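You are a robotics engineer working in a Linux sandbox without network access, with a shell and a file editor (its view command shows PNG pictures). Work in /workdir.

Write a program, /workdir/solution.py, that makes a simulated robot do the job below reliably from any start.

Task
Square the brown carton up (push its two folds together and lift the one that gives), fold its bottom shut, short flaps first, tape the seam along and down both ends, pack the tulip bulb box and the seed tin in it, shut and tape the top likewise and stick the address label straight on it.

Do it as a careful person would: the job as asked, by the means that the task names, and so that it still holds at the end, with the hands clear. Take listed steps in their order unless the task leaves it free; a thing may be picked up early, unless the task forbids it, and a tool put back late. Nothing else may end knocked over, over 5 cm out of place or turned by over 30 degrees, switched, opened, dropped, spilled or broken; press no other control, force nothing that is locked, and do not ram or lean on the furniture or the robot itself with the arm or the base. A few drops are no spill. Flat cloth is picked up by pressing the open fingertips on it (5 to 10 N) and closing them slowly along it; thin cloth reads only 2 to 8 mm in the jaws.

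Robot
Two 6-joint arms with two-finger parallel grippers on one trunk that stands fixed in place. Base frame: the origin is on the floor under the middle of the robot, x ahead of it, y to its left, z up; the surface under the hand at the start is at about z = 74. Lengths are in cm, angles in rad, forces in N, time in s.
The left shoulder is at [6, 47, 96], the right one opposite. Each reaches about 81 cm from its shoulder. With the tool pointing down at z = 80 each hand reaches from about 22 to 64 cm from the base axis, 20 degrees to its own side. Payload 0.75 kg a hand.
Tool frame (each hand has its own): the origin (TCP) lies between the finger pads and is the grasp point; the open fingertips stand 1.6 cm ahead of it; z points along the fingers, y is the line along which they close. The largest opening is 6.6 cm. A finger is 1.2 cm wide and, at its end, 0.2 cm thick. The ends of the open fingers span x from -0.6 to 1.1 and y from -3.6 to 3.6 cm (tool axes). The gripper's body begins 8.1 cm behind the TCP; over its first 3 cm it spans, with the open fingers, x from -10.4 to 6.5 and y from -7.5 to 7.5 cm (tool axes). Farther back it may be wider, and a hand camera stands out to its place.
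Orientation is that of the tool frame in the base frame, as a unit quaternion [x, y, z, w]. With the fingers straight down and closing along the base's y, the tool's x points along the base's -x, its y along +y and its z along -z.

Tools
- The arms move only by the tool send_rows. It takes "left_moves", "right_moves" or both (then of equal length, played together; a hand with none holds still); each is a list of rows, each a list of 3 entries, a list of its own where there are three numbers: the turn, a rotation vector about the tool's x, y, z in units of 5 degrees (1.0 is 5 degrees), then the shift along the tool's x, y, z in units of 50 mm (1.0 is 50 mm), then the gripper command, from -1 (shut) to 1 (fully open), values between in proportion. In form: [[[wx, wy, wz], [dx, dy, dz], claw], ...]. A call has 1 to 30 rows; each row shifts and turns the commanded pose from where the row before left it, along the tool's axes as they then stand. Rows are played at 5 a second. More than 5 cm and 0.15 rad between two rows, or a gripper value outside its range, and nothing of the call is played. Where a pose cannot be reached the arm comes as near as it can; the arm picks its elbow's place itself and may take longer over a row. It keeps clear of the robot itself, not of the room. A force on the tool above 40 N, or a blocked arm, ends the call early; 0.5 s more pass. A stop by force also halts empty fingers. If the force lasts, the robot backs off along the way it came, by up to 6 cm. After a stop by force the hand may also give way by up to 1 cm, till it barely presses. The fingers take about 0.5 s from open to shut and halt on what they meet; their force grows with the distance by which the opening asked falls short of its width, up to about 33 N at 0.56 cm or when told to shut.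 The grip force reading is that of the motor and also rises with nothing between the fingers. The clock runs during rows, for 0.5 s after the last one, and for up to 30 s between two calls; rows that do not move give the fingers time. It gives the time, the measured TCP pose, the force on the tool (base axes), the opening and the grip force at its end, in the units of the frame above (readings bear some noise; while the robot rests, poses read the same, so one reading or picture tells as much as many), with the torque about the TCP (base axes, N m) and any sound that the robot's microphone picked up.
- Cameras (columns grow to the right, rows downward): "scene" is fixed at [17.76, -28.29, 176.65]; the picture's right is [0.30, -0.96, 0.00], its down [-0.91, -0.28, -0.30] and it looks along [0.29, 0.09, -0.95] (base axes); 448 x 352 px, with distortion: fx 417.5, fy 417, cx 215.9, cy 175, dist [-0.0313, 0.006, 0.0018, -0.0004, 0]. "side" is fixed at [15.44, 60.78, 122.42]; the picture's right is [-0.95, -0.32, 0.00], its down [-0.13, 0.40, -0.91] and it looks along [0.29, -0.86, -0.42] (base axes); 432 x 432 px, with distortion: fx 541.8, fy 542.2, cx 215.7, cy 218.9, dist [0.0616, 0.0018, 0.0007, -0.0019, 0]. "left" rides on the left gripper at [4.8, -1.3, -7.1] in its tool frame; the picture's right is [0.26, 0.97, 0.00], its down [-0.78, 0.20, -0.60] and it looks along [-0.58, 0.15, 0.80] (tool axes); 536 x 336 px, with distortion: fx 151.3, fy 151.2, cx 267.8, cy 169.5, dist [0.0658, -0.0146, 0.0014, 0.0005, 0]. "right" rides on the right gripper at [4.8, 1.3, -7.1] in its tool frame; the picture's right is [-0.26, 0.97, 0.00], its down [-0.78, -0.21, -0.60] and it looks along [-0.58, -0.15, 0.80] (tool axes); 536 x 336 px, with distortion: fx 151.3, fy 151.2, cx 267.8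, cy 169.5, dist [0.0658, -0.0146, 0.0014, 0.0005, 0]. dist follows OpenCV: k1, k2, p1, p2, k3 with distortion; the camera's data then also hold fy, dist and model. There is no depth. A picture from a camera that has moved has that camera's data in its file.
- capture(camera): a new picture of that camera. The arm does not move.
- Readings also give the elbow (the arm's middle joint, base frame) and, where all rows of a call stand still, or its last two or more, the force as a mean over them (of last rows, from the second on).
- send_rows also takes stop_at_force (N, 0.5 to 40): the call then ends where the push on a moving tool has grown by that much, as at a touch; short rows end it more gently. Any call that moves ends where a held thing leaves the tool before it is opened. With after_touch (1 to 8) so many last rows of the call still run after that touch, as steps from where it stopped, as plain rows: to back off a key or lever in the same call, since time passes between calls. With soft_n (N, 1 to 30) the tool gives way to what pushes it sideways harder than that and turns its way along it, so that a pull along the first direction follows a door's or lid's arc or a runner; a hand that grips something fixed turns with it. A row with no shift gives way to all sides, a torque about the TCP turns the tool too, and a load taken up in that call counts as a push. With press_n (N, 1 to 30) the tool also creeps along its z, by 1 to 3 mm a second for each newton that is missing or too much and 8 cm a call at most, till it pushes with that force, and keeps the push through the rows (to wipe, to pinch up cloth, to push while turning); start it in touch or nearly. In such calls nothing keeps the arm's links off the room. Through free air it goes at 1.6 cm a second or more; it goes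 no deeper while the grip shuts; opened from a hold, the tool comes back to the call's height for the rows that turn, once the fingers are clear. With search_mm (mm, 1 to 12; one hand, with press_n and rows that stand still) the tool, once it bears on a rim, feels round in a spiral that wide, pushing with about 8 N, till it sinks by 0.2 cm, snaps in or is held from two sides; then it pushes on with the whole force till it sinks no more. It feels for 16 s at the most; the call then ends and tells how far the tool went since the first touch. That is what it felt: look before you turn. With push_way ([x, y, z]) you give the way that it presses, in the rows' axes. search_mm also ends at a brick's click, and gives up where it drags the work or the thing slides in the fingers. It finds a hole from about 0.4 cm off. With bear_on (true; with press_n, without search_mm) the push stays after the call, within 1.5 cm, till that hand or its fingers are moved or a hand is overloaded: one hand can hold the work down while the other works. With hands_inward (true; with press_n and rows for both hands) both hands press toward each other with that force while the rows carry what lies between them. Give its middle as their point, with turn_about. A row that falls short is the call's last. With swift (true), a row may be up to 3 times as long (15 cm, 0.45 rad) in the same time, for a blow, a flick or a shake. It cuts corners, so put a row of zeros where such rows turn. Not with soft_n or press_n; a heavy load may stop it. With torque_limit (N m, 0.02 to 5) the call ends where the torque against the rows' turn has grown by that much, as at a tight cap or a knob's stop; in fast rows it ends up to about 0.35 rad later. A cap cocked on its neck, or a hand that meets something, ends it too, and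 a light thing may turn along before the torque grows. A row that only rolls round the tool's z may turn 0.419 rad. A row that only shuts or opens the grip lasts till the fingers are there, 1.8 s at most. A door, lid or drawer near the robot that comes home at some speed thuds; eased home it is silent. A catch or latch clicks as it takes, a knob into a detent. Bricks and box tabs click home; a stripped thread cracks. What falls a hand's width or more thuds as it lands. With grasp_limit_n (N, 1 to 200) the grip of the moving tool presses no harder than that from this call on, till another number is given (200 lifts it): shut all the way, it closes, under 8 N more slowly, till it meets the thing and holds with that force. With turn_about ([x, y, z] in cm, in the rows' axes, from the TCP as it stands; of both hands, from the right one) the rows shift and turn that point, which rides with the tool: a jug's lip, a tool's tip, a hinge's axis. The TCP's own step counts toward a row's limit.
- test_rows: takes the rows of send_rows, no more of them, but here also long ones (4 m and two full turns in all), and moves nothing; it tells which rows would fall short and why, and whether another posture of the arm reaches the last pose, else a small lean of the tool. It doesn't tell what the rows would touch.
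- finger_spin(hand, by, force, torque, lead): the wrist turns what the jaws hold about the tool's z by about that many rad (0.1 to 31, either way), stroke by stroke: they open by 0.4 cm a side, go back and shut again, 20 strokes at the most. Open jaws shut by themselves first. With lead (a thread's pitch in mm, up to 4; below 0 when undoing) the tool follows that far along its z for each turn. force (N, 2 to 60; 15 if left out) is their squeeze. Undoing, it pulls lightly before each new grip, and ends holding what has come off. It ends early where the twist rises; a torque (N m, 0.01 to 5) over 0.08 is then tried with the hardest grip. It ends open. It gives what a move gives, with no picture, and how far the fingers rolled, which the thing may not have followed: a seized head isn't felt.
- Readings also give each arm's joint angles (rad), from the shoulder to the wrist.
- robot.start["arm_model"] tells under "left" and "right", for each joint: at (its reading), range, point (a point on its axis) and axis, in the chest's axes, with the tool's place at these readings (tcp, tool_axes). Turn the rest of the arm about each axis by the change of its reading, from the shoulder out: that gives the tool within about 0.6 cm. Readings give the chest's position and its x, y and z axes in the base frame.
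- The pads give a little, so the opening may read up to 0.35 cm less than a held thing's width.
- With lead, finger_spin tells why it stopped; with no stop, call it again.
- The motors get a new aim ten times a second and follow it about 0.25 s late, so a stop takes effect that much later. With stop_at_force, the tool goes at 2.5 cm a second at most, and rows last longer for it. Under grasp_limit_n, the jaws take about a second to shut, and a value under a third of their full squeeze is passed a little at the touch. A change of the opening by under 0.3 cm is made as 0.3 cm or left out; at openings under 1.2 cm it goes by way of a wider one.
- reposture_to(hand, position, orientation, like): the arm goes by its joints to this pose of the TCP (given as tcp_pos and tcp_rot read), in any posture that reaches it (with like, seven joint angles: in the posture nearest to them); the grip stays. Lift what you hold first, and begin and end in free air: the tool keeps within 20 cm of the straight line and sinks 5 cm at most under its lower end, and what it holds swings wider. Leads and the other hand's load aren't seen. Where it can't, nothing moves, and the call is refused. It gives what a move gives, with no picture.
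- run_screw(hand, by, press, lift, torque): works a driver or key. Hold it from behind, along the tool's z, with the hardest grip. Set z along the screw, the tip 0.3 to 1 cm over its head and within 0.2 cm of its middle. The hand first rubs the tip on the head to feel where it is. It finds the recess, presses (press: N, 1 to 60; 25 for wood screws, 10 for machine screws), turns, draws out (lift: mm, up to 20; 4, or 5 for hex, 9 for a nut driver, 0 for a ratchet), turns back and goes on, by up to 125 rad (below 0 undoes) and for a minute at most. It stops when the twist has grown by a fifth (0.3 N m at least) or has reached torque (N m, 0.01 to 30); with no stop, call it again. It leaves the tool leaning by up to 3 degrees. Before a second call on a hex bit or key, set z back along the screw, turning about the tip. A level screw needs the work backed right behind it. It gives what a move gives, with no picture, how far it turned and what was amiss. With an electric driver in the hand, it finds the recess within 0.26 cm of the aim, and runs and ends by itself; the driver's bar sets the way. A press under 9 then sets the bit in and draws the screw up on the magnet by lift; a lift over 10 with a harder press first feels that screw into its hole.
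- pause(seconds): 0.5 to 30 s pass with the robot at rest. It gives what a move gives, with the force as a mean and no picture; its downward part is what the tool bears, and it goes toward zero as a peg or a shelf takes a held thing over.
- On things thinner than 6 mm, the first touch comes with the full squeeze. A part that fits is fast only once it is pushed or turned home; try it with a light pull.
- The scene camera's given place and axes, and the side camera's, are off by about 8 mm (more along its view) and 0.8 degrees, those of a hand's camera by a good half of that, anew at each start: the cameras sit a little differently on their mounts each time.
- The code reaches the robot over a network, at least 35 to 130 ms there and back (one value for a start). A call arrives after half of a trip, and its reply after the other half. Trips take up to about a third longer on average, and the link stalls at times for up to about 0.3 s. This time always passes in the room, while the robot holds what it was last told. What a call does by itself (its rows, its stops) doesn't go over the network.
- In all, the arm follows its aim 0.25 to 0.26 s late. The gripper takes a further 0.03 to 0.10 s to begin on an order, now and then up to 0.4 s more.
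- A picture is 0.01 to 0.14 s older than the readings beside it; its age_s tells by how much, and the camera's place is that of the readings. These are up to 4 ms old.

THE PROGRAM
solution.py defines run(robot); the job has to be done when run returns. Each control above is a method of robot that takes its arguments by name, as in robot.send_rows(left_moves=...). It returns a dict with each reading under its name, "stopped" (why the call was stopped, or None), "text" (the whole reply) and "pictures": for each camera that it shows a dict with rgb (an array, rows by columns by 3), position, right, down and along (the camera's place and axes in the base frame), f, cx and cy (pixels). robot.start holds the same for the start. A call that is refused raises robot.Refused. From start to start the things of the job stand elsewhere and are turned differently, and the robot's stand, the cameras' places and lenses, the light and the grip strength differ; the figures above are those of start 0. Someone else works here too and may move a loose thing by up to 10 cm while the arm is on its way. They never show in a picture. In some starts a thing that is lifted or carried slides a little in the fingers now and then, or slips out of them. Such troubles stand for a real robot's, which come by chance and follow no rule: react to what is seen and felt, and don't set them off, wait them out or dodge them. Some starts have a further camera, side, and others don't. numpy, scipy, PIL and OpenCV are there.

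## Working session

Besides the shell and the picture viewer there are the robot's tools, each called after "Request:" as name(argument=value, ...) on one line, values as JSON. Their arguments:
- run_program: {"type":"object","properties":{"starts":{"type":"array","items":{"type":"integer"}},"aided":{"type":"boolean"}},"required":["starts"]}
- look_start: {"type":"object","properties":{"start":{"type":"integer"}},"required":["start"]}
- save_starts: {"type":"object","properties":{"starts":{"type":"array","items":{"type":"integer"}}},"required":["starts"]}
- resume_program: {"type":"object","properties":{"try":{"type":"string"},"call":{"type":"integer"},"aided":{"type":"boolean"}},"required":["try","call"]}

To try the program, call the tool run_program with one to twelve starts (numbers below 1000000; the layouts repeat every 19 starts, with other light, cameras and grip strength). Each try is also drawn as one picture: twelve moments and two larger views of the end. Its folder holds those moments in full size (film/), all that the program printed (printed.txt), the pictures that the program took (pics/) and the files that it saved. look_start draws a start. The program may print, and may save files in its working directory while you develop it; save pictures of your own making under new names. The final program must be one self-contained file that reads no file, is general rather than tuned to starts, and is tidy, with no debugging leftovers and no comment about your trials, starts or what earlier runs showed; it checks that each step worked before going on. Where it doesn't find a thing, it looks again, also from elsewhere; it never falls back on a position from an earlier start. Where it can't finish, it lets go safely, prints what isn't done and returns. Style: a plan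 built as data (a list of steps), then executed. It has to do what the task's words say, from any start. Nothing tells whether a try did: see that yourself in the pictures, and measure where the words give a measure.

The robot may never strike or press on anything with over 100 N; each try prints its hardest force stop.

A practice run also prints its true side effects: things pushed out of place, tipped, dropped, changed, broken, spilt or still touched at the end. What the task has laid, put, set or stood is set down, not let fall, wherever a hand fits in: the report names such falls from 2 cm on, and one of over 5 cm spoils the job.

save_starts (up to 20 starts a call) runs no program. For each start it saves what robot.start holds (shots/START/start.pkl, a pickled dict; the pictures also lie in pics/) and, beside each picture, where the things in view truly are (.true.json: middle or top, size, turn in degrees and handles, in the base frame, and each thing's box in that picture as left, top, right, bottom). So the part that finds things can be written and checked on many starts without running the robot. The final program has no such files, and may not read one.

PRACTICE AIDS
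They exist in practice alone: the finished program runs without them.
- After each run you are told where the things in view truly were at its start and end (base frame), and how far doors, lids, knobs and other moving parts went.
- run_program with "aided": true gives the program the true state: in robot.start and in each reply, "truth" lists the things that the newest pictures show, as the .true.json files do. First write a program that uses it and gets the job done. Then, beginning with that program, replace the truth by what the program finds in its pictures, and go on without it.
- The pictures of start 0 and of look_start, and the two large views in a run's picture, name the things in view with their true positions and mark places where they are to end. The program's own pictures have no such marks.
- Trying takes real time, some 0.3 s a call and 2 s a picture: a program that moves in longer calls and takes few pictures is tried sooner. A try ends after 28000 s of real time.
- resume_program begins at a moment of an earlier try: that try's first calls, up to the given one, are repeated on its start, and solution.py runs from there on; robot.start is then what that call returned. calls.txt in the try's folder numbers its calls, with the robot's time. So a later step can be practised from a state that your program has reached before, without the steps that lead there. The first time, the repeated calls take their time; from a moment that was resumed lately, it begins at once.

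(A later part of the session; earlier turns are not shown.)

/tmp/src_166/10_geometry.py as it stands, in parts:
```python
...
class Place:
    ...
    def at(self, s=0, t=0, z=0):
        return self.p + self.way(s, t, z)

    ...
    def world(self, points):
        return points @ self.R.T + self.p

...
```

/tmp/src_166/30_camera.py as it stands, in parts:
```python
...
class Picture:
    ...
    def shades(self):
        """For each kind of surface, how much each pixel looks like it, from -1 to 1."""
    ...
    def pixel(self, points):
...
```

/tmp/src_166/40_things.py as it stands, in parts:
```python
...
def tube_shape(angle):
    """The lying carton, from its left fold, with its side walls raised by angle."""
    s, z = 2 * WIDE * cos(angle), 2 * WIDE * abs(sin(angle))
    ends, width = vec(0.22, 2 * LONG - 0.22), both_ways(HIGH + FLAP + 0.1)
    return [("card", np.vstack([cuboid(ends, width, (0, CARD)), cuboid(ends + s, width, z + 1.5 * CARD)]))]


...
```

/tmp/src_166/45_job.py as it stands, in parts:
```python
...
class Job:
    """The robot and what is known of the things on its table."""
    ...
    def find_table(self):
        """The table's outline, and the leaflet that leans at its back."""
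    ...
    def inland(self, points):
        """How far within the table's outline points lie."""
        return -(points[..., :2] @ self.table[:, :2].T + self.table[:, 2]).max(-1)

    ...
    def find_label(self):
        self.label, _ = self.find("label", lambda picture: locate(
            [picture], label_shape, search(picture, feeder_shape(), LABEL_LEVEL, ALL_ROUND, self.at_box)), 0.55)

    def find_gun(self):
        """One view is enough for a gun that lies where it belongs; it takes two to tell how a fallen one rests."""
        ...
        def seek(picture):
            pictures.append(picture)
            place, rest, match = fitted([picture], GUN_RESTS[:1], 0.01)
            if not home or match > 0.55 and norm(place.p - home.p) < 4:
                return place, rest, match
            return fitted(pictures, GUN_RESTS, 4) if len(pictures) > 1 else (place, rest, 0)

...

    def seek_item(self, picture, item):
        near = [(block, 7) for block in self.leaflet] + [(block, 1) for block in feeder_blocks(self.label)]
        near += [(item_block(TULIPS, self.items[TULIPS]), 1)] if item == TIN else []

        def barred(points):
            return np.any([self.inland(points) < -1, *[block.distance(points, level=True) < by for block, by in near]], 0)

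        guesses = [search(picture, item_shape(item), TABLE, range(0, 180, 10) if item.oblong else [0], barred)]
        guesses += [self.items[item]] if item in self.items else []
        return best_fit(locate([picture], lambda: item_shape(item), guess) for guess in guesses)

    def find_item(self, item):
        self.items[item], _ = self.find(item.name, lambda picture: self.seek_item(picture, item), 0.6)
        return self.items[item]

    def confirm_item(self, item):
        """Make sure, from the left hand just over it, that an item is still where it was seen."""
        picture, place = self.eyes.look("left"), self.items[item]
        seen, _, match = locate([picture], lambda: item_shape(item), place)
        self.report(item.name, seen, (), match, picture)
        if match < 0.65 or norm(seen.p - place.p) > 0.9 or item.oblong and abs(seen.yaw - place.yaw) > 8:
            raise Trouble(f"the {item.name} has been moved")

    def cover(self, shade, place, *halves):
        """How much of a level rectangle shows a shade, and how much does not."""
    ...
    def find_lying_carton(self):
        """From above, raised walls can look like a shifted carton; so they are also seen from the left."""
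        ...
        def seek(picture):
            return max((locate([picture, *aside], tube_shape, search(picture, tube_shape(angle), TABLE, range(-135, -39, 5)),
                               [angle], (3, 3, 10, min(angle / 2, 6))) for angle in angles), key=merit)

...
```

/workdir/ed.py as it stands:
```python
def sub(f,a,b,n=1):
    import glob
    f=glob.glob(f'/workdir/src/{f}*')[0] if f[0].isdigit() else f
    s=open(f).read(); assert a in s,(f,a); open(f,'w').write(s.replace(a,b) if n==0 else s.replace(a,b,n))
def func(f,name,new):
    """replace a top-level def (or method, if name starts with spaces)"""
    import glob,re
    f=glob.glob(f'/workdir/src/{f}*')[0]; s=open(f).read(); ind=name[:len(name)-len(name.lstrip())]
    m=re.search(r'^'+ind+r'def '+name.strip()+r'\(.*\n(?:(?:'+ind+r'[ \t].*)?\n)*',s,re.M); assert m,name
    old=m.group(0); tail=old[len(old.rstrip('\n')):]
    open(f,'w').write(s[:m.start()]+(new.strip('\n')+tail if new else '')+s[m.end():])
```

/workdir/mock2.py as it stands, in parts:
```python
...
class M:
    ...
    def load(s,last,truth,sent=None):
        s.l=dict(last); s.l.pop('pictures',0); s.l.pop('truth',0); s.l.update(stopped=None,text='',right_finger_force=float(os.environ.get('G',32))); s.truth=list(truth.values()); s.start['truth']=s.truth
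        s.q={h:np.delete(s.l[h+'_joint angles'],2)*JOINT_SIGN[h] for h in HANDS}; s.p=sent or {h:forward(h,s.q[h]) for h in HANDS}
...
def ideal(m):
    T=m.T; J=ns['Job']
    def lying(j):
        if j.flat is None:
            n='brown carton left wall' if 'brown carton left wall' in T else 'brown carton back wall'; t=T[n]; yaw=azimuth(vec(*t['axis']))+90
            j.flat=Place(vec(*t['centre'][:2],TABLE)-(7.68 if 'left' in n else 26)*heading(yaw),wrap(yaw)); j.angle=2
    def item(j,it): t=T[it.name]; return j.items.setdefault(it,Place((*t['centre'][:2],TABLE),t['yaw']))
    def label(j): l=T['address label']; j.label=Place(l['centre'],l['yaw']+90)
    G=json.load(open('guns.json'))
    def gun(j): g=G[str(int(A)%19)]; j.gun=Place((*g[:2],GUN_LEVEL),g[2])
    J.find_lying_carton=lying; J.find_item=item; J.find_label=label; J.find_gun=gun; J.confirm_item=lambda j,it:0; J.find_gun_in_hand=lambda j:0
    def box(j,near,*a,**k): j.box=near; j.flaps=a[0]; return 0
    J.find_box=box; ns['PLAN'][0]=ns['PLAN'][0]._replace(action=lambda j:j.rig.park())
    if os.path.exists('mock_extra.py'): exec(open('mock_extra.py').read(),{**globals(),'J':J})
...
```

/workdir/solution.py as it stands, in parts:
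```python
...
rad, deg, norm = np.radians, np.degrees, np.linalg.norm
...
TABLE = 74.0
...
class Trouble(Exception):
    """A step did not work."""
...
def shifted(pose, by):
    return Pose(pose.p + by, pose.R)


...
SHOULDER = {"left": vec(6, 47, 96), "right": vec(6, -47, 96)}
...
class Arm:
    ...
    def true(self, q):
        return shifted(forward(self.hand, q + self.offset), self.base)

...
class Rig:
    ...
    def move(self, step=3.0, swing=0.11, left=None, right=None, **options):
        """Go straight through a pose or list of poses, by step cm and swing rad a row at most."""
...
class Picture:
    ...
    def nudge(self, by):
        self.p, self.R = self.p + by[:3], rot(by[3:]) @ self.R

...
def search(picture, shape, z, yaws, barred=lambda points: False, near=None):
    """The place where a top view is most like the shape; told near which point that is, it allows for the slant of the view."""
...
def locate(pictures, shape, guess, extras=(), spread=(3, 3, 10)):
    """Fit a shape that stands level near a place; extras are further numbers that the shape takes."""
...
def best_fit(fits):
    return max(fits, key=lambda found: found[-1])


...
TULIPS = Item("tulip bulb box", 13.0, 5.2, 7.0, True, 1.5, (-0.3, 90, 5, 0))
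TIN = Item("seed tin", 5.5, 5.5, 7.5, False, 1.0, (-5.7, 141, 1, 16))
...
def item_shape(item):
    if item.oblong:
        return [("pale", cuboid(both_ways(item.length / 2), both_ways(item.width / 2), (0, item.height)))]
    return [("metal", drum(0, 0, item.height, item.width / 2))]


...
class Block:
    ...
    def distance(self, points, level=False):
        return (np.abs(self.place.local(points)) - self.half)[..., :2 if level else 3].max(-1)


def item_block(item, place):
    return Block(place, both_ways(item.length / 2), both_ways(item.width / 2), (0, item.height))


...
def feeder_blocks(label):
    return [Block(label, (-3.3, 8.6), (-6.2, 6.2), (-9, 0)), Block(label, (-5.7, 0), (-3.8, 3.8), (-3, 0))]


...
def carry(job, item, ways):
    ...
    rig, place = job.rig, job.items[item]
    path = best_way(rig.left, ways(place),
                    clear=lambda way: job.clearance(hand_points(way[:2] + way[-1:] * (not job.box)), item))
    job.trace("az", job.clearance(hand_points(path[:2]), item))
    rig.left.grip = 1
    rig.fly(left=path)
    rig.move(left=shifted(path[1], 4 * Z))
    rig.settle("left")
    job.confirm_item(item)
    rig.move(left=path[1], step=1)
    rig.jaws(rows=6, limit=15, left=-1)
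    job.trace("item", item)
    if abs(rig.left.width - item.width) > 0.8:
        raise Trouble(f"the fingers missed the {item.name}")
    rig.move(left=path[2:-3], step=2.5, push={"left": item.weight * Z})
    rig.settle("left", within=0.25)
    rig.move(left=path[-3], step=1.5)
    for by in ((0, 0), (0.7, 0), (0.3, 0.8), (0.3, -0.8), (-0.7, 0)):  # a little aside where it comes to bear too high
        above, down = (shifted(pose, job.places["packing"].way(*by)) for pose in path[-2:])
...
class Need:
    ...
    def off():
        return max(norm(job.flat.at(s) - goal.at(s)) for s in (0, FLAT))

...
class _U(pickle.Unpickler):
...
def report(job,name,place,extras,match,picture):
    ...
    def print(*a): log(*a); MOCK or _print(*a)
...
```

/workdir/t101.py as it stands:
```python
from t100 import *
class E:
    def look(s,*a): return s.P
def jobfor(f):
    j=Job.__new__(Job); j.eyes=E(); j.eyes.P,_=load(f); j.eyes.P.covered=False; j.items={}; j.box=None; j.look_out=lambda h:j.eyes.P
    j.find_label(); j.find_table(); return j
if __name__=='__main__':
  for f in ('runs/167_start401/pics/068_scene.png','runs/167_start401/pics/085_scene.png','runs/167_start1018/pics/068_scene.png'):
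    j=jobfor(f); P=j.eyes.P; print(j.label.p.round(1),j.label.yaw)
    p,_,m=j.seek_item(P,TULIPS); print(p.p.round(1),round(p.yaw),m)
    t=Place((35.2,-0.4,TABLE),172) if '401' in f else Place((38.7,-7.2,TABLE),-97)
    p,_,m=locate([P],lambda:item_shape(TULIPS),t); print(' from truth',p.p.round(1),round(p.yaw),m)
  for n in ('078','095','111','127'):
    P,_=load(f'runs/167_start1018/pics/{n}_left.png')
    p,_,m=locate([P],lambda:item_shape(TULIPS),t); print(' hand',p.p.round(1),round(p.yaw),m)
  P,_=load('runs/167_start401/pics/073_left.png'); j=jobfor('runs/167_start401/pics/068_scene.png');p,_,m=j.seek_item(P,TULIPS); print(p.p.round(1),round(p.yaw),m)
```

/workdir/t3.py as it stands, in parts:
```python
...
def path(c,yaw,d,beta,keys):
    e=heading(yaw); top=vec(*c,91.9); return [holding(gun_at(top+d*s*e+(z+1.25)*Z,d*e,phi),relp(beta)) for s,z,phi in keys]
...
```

```bash
cd /workdir && cat > p_.py <<'E'
from ed import *
func('45','    seek_item','''    def seek_item(self, picture, item):
        """Try the likeliest places within the left arm's reach, one after the other, and where the item last was."""
        near = [(block, 7) for block in self.leaflet] + [(block, 1) for block in feeder_blocks(self.label)]
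        near += [(item_block(TULIPS, self.items[TULIPS]), 1)] if item == TIN else []

        def barred(points):
            return np.any([self.inland(points) < -1, norm(points - SHOULDER["left"], axis=-1) > 85,
                           *[block.distance(points, level=True) < by for block, by in near]], 0)

        fits = [locate([picture], lambda: item_shape(item), self.items[item])] if item in self.items else []
        for _ in range(3):
            guess = search(picture, item_shape(item), TABLE, range(0, 180, 10) if item.oblong else [0], barred)
            fits.append(locate([picture], lambda: item_shape(item), guess))
            near.append((item_block(item, guess), 0.5))
            if best_fit(fits)[-1] > 0.7:
                break
        return best_fit(fits)
''')
func('45','    confirm_item','''    def confirm_item(self, item):
        """Make sure, from the left hand just over it, that an item is about where it was seen; give how far it is off."""
        picture, place = self.eyes.look("left"), self.items[item]
        seen, _, match = locate([picture], lambda: item_shape(item), place)
        self.report(item.name, seen, (), match, picture)
        if match < 0.65 - 0.1 * self.attempt or norm(seen.p - place.p) > 1.8 or item.oblong and abs(seen.yaw - place.yaw) > 8:
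            raise Trouble(f"the {item.name} has been moved")
        return seen.p - place.p
''')
sub('70',"""    job.confirm_item(item)
    rig.move(left=path[1], step=1)
""","""    off = job.confirm_item(item)
    rig.move(left=[shifted(path[1], off + up * Z) for up in (3.5, 0)], step=1)
""")
E
python3 p_.py; sed -i 's/J.confirm_item=lambda j,it:0;/J.confirm_item=lambda j,it:0*Z;/' mock2.py; sed -n '/def seek_item/,/def cover/p' src/45_job.py | grep -c ""; python3 final.py; cp solution.py /tmp/cand.py
cat > t103.py <<'E'
import sys,glob,re,time
part=int(sys.argv[2]); sys.argv=sys.argv[:2]
from t101 import *
import pickle
F={}
for d in sorted(glob.glob('runs/1[2-6][0-9]_start*')):
    s=sorted(glob.glob(d+'/pics/*_scene.png'))
    if len(s)>3 and len(glob.glob(d+'/pics/0[0-6]*_right.png'))>=9: F[int(d.split('start')[1])]=s[3]
G=json.load(open('guns.json'))
def truth(a):
    T={}
    for f in sorted(glob.glob(f'shots/{a%19}/pics/*.true.json')): T.update({t['name']:t for t in json.load(open(f))['things']})
    return T
rng=np.random.default_rng(1); t0=time.time()
for a in sorted(F)[part::2]:
    j=Job.__new__(Job); j.eyes=E(); P,_=load(F[a]); P.covered=False; P.nudge(rng.normal(size=6)*[.3,.3,.5,.006,.006,.006]); j.eyes.P=P; j.items={}; j.box=None; j.places={}; j.flat=None; j.angle=0
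    out=[]; T=truth(a)
    def find(name,seek,needed,lookouts=()):
        p,e,m=seek(P); c={'label':T['address label']['centre'],'tape gun':G[str(a%19)],'lying carton':p.p}.get(name); c=T[name]['centre'] if c is None else c
        out.append((m,norm(p.p[:2]-c[:2]))); return p,e
    j.find=find; j.find_label(); j.find_table(); j.find_gun(); j.find_lying_carton(); j.find_item(TULIPS); j.find_item(TIN)
    print(a,*['%.2f %.1f'%o for o in out],flush=True)
E
export OMP_NUM_THREADS=1; time (python3 t103.py /tmp/cand.py 0 > /tmp/m1.txt 2>&1 & python3 t103.py /tmp/cand.py 1 > /tmp/m2.txt 2>&1; wait); cat /tmp/m1.txt /tmp/m2.txt > /tmp/sweep.txt; python3 - <<'E'
import numpy as np
np.set_printoptions(suppress=True,linewidth=150)
A=np.loadtxt('/tmp/sweep.txt'); print(len(A)); print(np.percentile(A[:,1:],[0,2,10,50,98,100],axis=0).round(2))
for r in A:
    if (r[1::2]<[0.68,0.55,0.8,0.7,0.8]).any() or (r[2::2]>4.5).any(): print(r)
E
```

```text
32
2672 lines 125150 chars; longest 132
179
[[ 0.77  0.1   0.13  0.2   0.5   0.    0.5   0.    1.    0.1 ]
 [ 0.79  0.2   0.39  0.3   0.66  0.    0.7   0.2   1.    0.16]
 [ 0.89  0.5   0.69  0.9   0.82  0.    0.81  0.5   1.    0.4 ]
 [ 0.98  1.4   0.75  2.1   0.96  0.    0.97  1.4   1.    1.4 ]
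 [ 1.    3.69  0.85  9.32  1.    0.    1.    3.8   1.    3.6 ]
 [ 1.    4.    0.88 46.3   1.    0.    1.    4.1   1.    4.  ]]
[98.    1.    3.8   0.72  6.5   0.97  0.    1.    4.1   1.    3.6 ]
[104.     1.     1.2    0.7    5.1    0.99   0.     0.98   1.2    1.     1.7 ]
[110.     0.98   3.1    0.81   5.9    0.99   0.     1.     3.     1.     3.2 ]
[134.     1.     1.5    0.78   1.5    0.65   0.     0.95   1.1    1.     1.2 ]
[142.     1.     2.4    0.75   4.7    0.82   0.     0.95   2.1    1.     2.3 ]
[162.     1.     1.8    0.81   4.8    0.98   0.     0.77   1.7    1.     1.9 ]
[174.     1.     2.3    0.74   1.5    0.5    0.     0.8    1.9    1.     1.7 ]
[184.     1.     2.6    0.77   2.1    0.59   0.     1.     2.7    1.     2.4 ]
[222.     1.     2.1    0.15  12.9    0.81   0.     1.     1.9    1.     2.4 ]
[243.     1.     1.5    0.73   3.2    0.76   0.     0.74   1.5    1.     1.7 ]
[248.     1.     1.4    0.72   2.1    1.     0.     0.68   1.8    1.     1.4 ]
[292.     1.     0.8    0.13  16.9    0.97   0.     0.97   0.8    1.     0.8 ]
[302.     1.     1.1    0.71   2.     0.56   0.     0.96   1.2    1.     1.4 ]
[336.     1.     1.1    0.83   4.7    0.99   0.     0.85   0.8    1.     1.  ]
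[345.     0.94   1.5    0.78   2.1    0.99   0.     0.5    1.9    1.     1.7 ]
[105.     1.     3.6    0.78   6.1    0.86   0.     0.88   3.5    1.     3.5 ]
[127.     0.79   2.6    0.77   1.7    0.73   0.     1.     2.7    1.     2.5 ]
[143.     1.     0.7    0.75   5.3    0.98   0.     1.     1.2    1.     0.8 ]
[145.     0.98   2.     0.79   5.3    0.88   0.     0.98   2.4    1.     2.7 ]
[249.     0.89   2.6    0.66   1.8    0.69   0.     0.89   2.5    1.     2.5 ]
[279.     0.82   2.6    0.16  13.6    1.     0.     0.75   2.8    1.     2.7 ]
[290.     1.     3.4    0.68   5.     0.83   0.     1.     3.8    1.     3.7 ]
[297.     1.     1.6    0.15  46.3    0.98   0.     0.89   1.5    1.     1.7 ]
[299.     1.     1.6    0.72   2.4    0.78   0.     1.     1.4    1.     1.2 ]
[305.     1.     0.2    0.74   1.7    0.67   0.     1.     0.3    1.     0.1 ]
[313.     0.98   1.8    0.8    4.8    0.78   0.     0.98   1.8    1.     2.1 ]
[317.     1.     2.7    0.77   4.5    0.67   0.     1.     3.     1.     2.7 ]
[358.     0.98   1.6    0.76   2.     0.91   0.     0.62   1.8    1.     1.5 ]
[396.     0.96   3.1    0.8    2.2    0.98   0.     0.62   3.4    1.     3.3 ]
real	1m49.564s
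user	3m31.485s
sys	0m1.127s
```

```bash
cd /workdir && cat > t104.py <<'E'
import sys,glob
sys.argv=['x','/tmp/cand.py']
from t101 import *
F={}
for d in sorted(glob.glob('runs/1[2-6][0-9]_start*')):
    s=sorted(glob.glob(d+'/pics/*_scene.png'))
    if len(s)>3 and len(glob.glob(d+'/pics/0[0-6]*_right.png'))>=9: F[int(d.split('start')[1])]=s[3]
cols=[]
for a,kind in ((345,'t'),(358,'t'),(396,'t'),(174,'c'),(184,'c'),(302,'c')):
    j=jobfor(F[a]); P,rgb=load(F[a]); P.covered=False; j.flat=None; j.angle=0
    if kind=='t': p,_,m=j.seek_item(P,TULIPS); parts=item_shape(TULIPS); c=p.at(z=4); r=50
    else:
        def find(name,seek,*k):
            global m
            p,e,m=seek(P); return p,e
        j.find=find; j.find_lying_carton(); p=j.flat; parts=tube_shape(j.angle); c=p.at(18); r=105
    print(a,m,P.cast.round(2))
    u=P.pixel(c); M=np.array([[110/r,0,110-u[0]*110/r],[0,110/r,110-u[1]*110/r]])
    s=np.repeat(((P.shades[parts[0][0]]+1)*127).astype(np.uint8)[...,None],3,2)
    A,B=[cv2.warpAffine(x,M,(220,220)) for x in (rgb,s)]
    for _,k in parts: cv2.polylines(B,[cv2.convexHull((P.pixel(p.world(k))@M[:,:2].T+M[:,2]).astype(np.int32))],True,(255,0,0))
    cols.append(np.vstack([A,B]))
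Image.fromarray(np.hstack(cols)).save('v/a.png')
E
python3 t104.py; grep -n "def tube_shape" -A12 src/40_things.py
```

```text
345 0.5 [0.02 0.02 0.01]
358 0.625 [0.12 0.13 0.12]
396 0.625 [0.03 0.04 0.05]
174 0.884393063583815 [-0.07 -0.08 -0.09]
184 0.68 [ 0.02  0.01 -0.02]
302 0.65 [-0.01  0.02  0.03]
29:def tube_shape(angle):
30-    """The lying carton, from its left fold, with its side walls raised by angle."""
31-    s, z = 2 * WIDE * cos(angle), 2 * WIDE * abs(sin(angle))
32-    ends, width = vec(0.22, 2 * LONG - 0.22), both_ways(HIGH + FLAP + 0.1)
33-    return [("card", np.vstack([cuboid(ends, width, (0, CARD)), cuboid(ends + s, width, z + 1.5 * CARD)]))]
34-
35-
36-def box_shape(level, shear=0, near=0, far=0, left=0, right=0, *sway):
37-    """The standing carton, from the middle of its upper creases, with its flaps bent in by these angles."""
38-    def walls(z):
39-        return cuboid(both_ways(LONG + CARD / 2), both_ways(WIDE + CARD / 2), z)
40-
41-    def flap(out, half, reach, z, angle):
```

View /workdir/v/a.png

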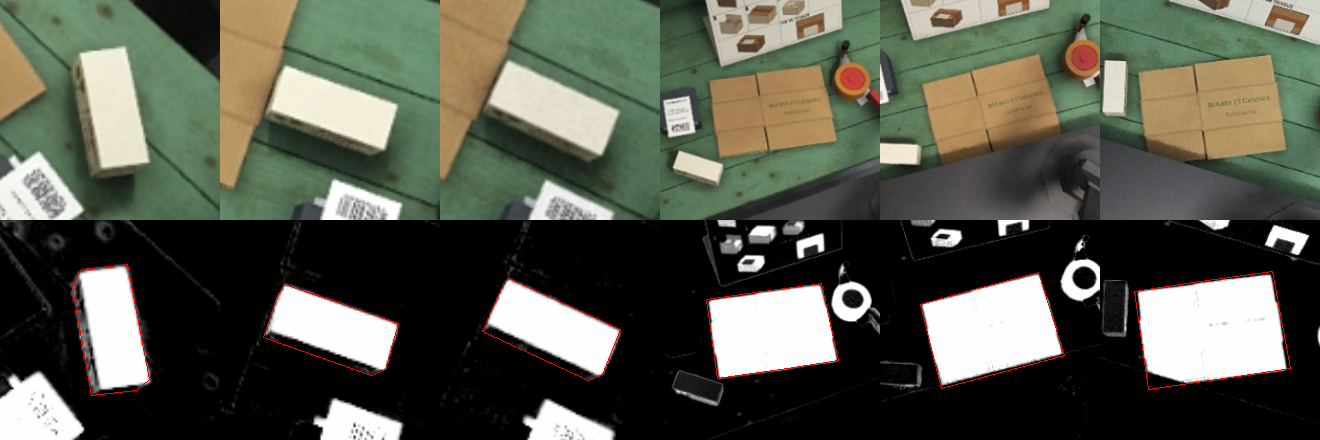

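```bash
cd /workdir && wc -l src/*.py && cat src/45_job.py
```

```text
   219 src/10_geometry.py
   265 src/20_rig.py
   252 src/30_camera.py
   102 src/35_fit.py
   118 src/40_things.py
   220 src/45_job.py
   224 src/55_square.py
   208 src/60_close.py
   280 src/65_tape.py
   199 src/70_pack.py
    99 src/75_label.py
   225 src/80_plan.py
   306 src/85_steps.py
  2717 total


# ---------------------------------------------------------------- finding the things

LOOKOUT = {"left": tip(vec(24, 14, 108), aim(-25, 78)), "right": tip(vec(26, -38, 108), aim(0, 78))}
ALL_ROUND = range(-180, 180, 10)
# Angles of an end's flaps (near, far, left and right), and by how much they vary.
OPEN, CREASED, STRAINED = (0, 0, 0, 0), (0, 0, 53, 53), (0, 12, 80, 80)
AJAR, HALF_SHUT, SHUT = (5, 50, 85, 85), (0, 90, 90, 90), (90, 90, 90, 90)
FLAP_PLAY = {OPEN: (0.7, 1, 3, 3), CREASED: (0.7, 1, 3, 3), STRAINED: (0.7, 15, 3, 3),
             AJAR: (20, 60, 3, 3), HALF_SHUT: (6, 1, 3, 3), SHUT: (0.1, 0.1, 0.1, 0.1)}
GUN_RESTS = (0, 0), (175, 0), (90, -7), (-90, 48), (-90, 27), (-90, -20), (0, 20), (180, 20)  # its roll and dip
HELD = 34, 0, 0.2, 0.5, 0, 0  # how the gun mostly hangs in the pinch


def held_pose(angle, along, across, up, roll, yaw):
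    """The gun in the tool's frame, swung by angle from the fingers' line."""
    R = turn(Y, angle - 90) @ rot(rad(vec(roll, 0, yaw)))
    return Pose(R @ vec(along, across, up), R)


class Job:
    """The robot and what is known of the things on its table."""

    def __init__(self, robot):
        self.rig = Rig(robot)
        self.eyes = Eyes(self.rig)
        self.attempt = 0  # of the step at hand
        self.table = self.leaflet = self.label = self.gun = None
        self.flat, self.angle = None, 0  # the lying carton's left fold, and how far it is raised
        self.box, self.flaps = None, OPEN  # the middle of the standing carton's upper creases, and the flaps there
        self.shear = 0  # how far it is out of square
        self.gun_tilt, self.gun_roll = None, 0  # the roll is 90 where the gun has fallen on edge, 180 on its other side
        self.held, self.slant = None, 0  # the gun in the right hand, and its angle to the fingers
        self.holding = None  # how the left hand holds the flaps down
        self.items, self.filled = {}, 0  # where the items are, and how much of the carton's floor they cover
        self.places = {}  # where the carton is to be for each stage, and where the gun belongs
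        self.label_skew = 0  # of the fingers that hold the label

    def look_out(self, hand):
        """A picture from a hand that is raised over the table."""
        self.rig.arms[hand].grip = 1
        self.rig.fly(**{hand: LOOKOUT[hand]})
        self.rig.stay(hand, rows=2)
        picture = self.eyes.look(hand)
        self.rig.park(hand)
        return picture

    def find(self, name, seek, needed, lookouts=HANDS):
        for hand in (None, *lookouts):
            picture = self.look_out(hand) if hand else self.eyes.look()
            place, extras, match = seek(picture)
            self.report(name, place, extras, match, picture)
            if match >= needed:
                return place, extras
        raise Trouble(f"the {name} is not to be seen")

    def fixtures(self, with_gun=True):
        return [STAND, MOUNT, *self.leaflet, *feeder_blocks(self.label), *(gun_blocks(self.gun) if with_gun else ())]

    def clearance(self, points, aim_at=None):
        """The gap between points and all things but the one that is aimed at."""
        blocks = self.fixtures(aim_at is not self.gun)
        blocks += [item_block(item, place) for item, place in self.items.items() if item is not aim_at]
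        above = 20 if self.holding else FLAP * (self.flaps != SHUT)
        blocks += [box_block(self.box, above)] if self.box not in (None, aim_at) else []
        return min(block.distance(points).min() for block in blocks)

    def find_table(self):
        """The table's outline, and the leaflet that leans at its back."""
        picture, grid = self.eyes.look(), floor_grid()
        wood = morph(morph(is_green(picture.sample(picture.log, grid)), cv2.MORPH_CLOSE, 3), cv2.MORPH_OPEN, 7)
        if wood.sum() * CELL**2 < 1500:
            raise Trouble("the table is not to be seen")
        self.table = ConvexHull(grid[wood, :2]).equations
        pale = (picture.sample(picture.shades["pale"], grid) > 0) & (self.inland(grid) > 0)
        for block in feeder_blocks(self.label):
            pale &= block.distance(grid, level=True) > 5
        sheet, self.leaflet = largest(morph(pale, cv2.MORPH_CLOSE, 3)), []
        if sheet.sum() * CELL**2 > 130:
            middle, (s, t), yaw = cv2.minAreaRect(grid[sheet, :2].astype(np.float32))
            self.leaflet = [Block(Place(vec(*middle, TABLE) + 0.5 * z * X, yaw), both_ways(s / 2), both_ways(t / 2), (0, z + 4))
                            for z in (0, 4, 8, 12)]

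    def inland(self, points):
        """How far within the table's outline points lie."""
        return -(points[..., :2] @ self.table[:, :2].T + self.table[:, 2]).max(-1)

    def at_box(self, points):
        return box_block(self.box).distance(points, level=True) < 2 if self.box else False

    def find_label(self):
        self.label, _ = self.find("label", lambda picture: locate(
            [picture], label_shape, search(picture, feeder_shape(), LABEL_LEVEL, ALL_ROUND, self.at_box)), 0.55)

    def find_gun(self):
        """One view is enough for a gun that lies where it belongs; it takes two to tell how a fallen one rests."""
        def shape(*rest):
            return gun_shape(gun_rest(*rest))

        def guesses(view, rest):
            first = search(view, shape(*rest)[:2], TABLE, ALL_ROUND, self.at_box)
            return first, search(view, shape(*rest)[:2], TABLE, ALL_ROUND, self.at_box, first.p)

        def fitted(views, rests, give):
            return best_fit(locate(views, shape, guess, rest, (3, 3, 10, give, give))
                            for view, rest in product(views, rests) for guess in guesses(view, rest))

        def seek(picture):
            pictures.append(picture)
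            place, rest, match = fitted([picture], GUN_RESTS[:1], 0.01)
            if not home or match > 0.55 and norm(place.p - home.p) < 4:
                return place, rest, match
            return fitted(pictures, GUN_RESTS, 4) if len(pictures) > 1 else (place, rest, 0)

        pictures, home = [], self.places and self.places["gun"].moved(z=TABLE - GUN_LEVEL)
        place, (roll, dip) = self.find("tape gun", seek, 0.34, ["right"])
        lift, self.gun_tilt = gun_rest(roll, dip)
        self.gun, self.gun_roll = place.moved(*lift), 90 * round(abs(roll) / 90)

    @property
    def gun_at_home(self):
        home = self.places["gun"]
        return self.gun_roll == 0 and norm(self.gun.at(9) - home.at(9)) < 4 and abs(wrap(self.gun.yaw - home.yaw)) < 20

    def seek_item(self, picture, item):
        """Try the likeliest places within the left arm's reach, one after the other, and where the item last was."""
        near = [(block, 7) for block in self.leaflet] + [(block, 1) for block in feeder_blocks(self.label)]
        near += [(item_block(TULIPS, self.items[TULIPS]), 1)] if item == TIN else []

        def barred(points):
            return np.any([self.inland(points) < -1, norm(points - SHOULDER["left"], axis=-1) > 85,
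                           *[block.distance(points, level=True) < by for block, by in near]], 0)

        fits = [locate([picture], lambda: item_shape(item), self.items[item])] if item in self.items else []
        for _ in range(3):
            guess = search(picture, item_shape(item), TABLE, range(0, 180, 10) if item.oblong else [0], barred)
            fits.append(locate([picture], lambda: item_shape(item), guess))
            near.append((item_block(item, guess), 0.5))
            if best_fit(fits)[-1] > 0.7:
                break
        return best_fit(fits)

    def find_item(self, item):
        self.items[item], _ = self.find(item.name, lambda picture: self.seek_item(picture, item), 0.6)
        return self.items[item]

    def confirm_item(self, item):
        """Make sure, from the left hand just over it, that an item is about where it was seen; give how far it is off."""
        picture, place = self.eyes.look("left"), self.items[item]
        seen, _, match = locate([picture], lambda: item_shape(item), place)
        self.report(item.name, seen, (), match, picture)
        if match < 0.65 - 0.1 * self.attempt or norm(seen.p - place.p) > 1.8 or item.oblong and abs(seen.yaw - place.yaw) > 8:
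            raise Trouble(f"the {item.name} has been moved")
        return seen.p - place.p

    def cover(self, shade, place, *halves):
        """How much of a level rectangle shows a shade, and how much does not."""
        picture, points = self.eyes.look(), place.world(cuboid(*[np.arange(-half, half, CELL) for half in halves], 0))
        shown = picture.sample(picture.shades[shade], points[None]) > 0.5
        self.trace("floor", shown.sum() * CELL**2, (~shown).sum() * CELL**2)
        return shown.sum() * CELL**2, (~shown).sum() * CELL**2

    def find_lying_carton(self):
        """From above, raised walls can look like a shifted carton; so they are also seen from the left."""
        angles, aside = ((2,), []) if self.angle < 8 else ((2, 15, 23, 33, 48, 68, 87, 105), [self.look_out("left")])

        def merit(found):
            place, (angle,), match = found
            return match - (min(0.03 * norm(place.p - self.flat.p) + 0.003 * abs(angle - self.angle), 0.15) if self.flat else 0)

        def seek(picture):
            return max((locate([picture, *aside], tube_shape, search(picture, tube_shape(angle), TABLE, range(-135, -39, 5)),
                               [angle], (3, 3, 10, min(angle / 2, 6))) for angle in angles), key=merit)

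        self.flat, (self.angle,) = self.find("lying carton", seek, 0.6)

    def seek_box(self, picture, near, flaps):
        """Fit the standing carton near a place; failing that, where the most card shows, turned ever further."""
        level, shut = near.p[2], flaps == SHUT
        loose = level == ON_FLAPS and not shut
        grid = floor_grid((TABLE + level + FLAP * (not shut)) / 2)
        card = (picture.sample(picture.shades["card"], grid) > 0) & (self.inland(grid) > -8)
        outline = largest(morph(ndimage.binary_fill_holes(card), cv2.MORPH_OPEN, 8))
        middle = (*grid[outline, :2].mean(0), level) if outline.any() else near.p

        def fitted(guess, shear=0):
            return locate([picture], lambda *x: box_shape(level, *x), guess,
                          (shear, *flaps, 0, 0), (2, 2, 8, 1 + 7 * loose, *FLAP_PLAY[flaps], 0.12, 0.12))

        fits = [fitted(near)] + [fitted(Place(middle, near.yaw + by)) for by in (0, -25, 25)]
        if best_fit(fits)[-1] < 0.7:
            fits += [fitted(Place(middle, near.yaw + by), 15 * loose) for by in range(-80, 81, 20)]
        return best_fit(fits)

    def find_box(self, near, flaps, lookouts=HANDS):
        self.box, (self.shear, *_) = self.find(
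            "standing carton", lambda picture: self.seek_box(picture, near, flaps), 0.5 if flaps == SHUT else 0.6, lookouts)
        self.flaps = flaps

    def find_gun_in_hand(self):
        """See how far the gun has swung in the pinch, from above and from between the left fingers."""
        tool, pictures = self.rig.right.pose, [self.eyes.look(), self.eyes.look("left")]
        shape = gun_shape() + [("card", cuboid((21, 24.3), (-2.2, -2), (-2.4, 2.4)))]

        def model(x):
            held = held_pose(*x)
            return [(shade, (corners @ held.R.T + held.p) @ tool.R.T + tool.p) for shade, corners in shape]

        x, match = best_fit(fit(pictures, model, vec(angle, *HELD[1:]), (8, 0.5, 0.2, 0.3, 1.5, 1.5))
                            for angle in range(20, 70, 8))
        self.report("held", None, x, match, pictures[0])
        if match < 0.08:
            raise Trouble("the tape gun is not to be seen in the hand")
        self.hold_gun(held_pose(*x))

    def hold_gun(self, held):
        self.held = held
        self.slant = deg(np.arctan2(held.R[0, 0], held.R[2, 0]))
        self.rig.right.bear(GUN_WEIGHT, *[held.p + held.R @ point for point in (GUN_CENTRE, ROLLER)])
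```

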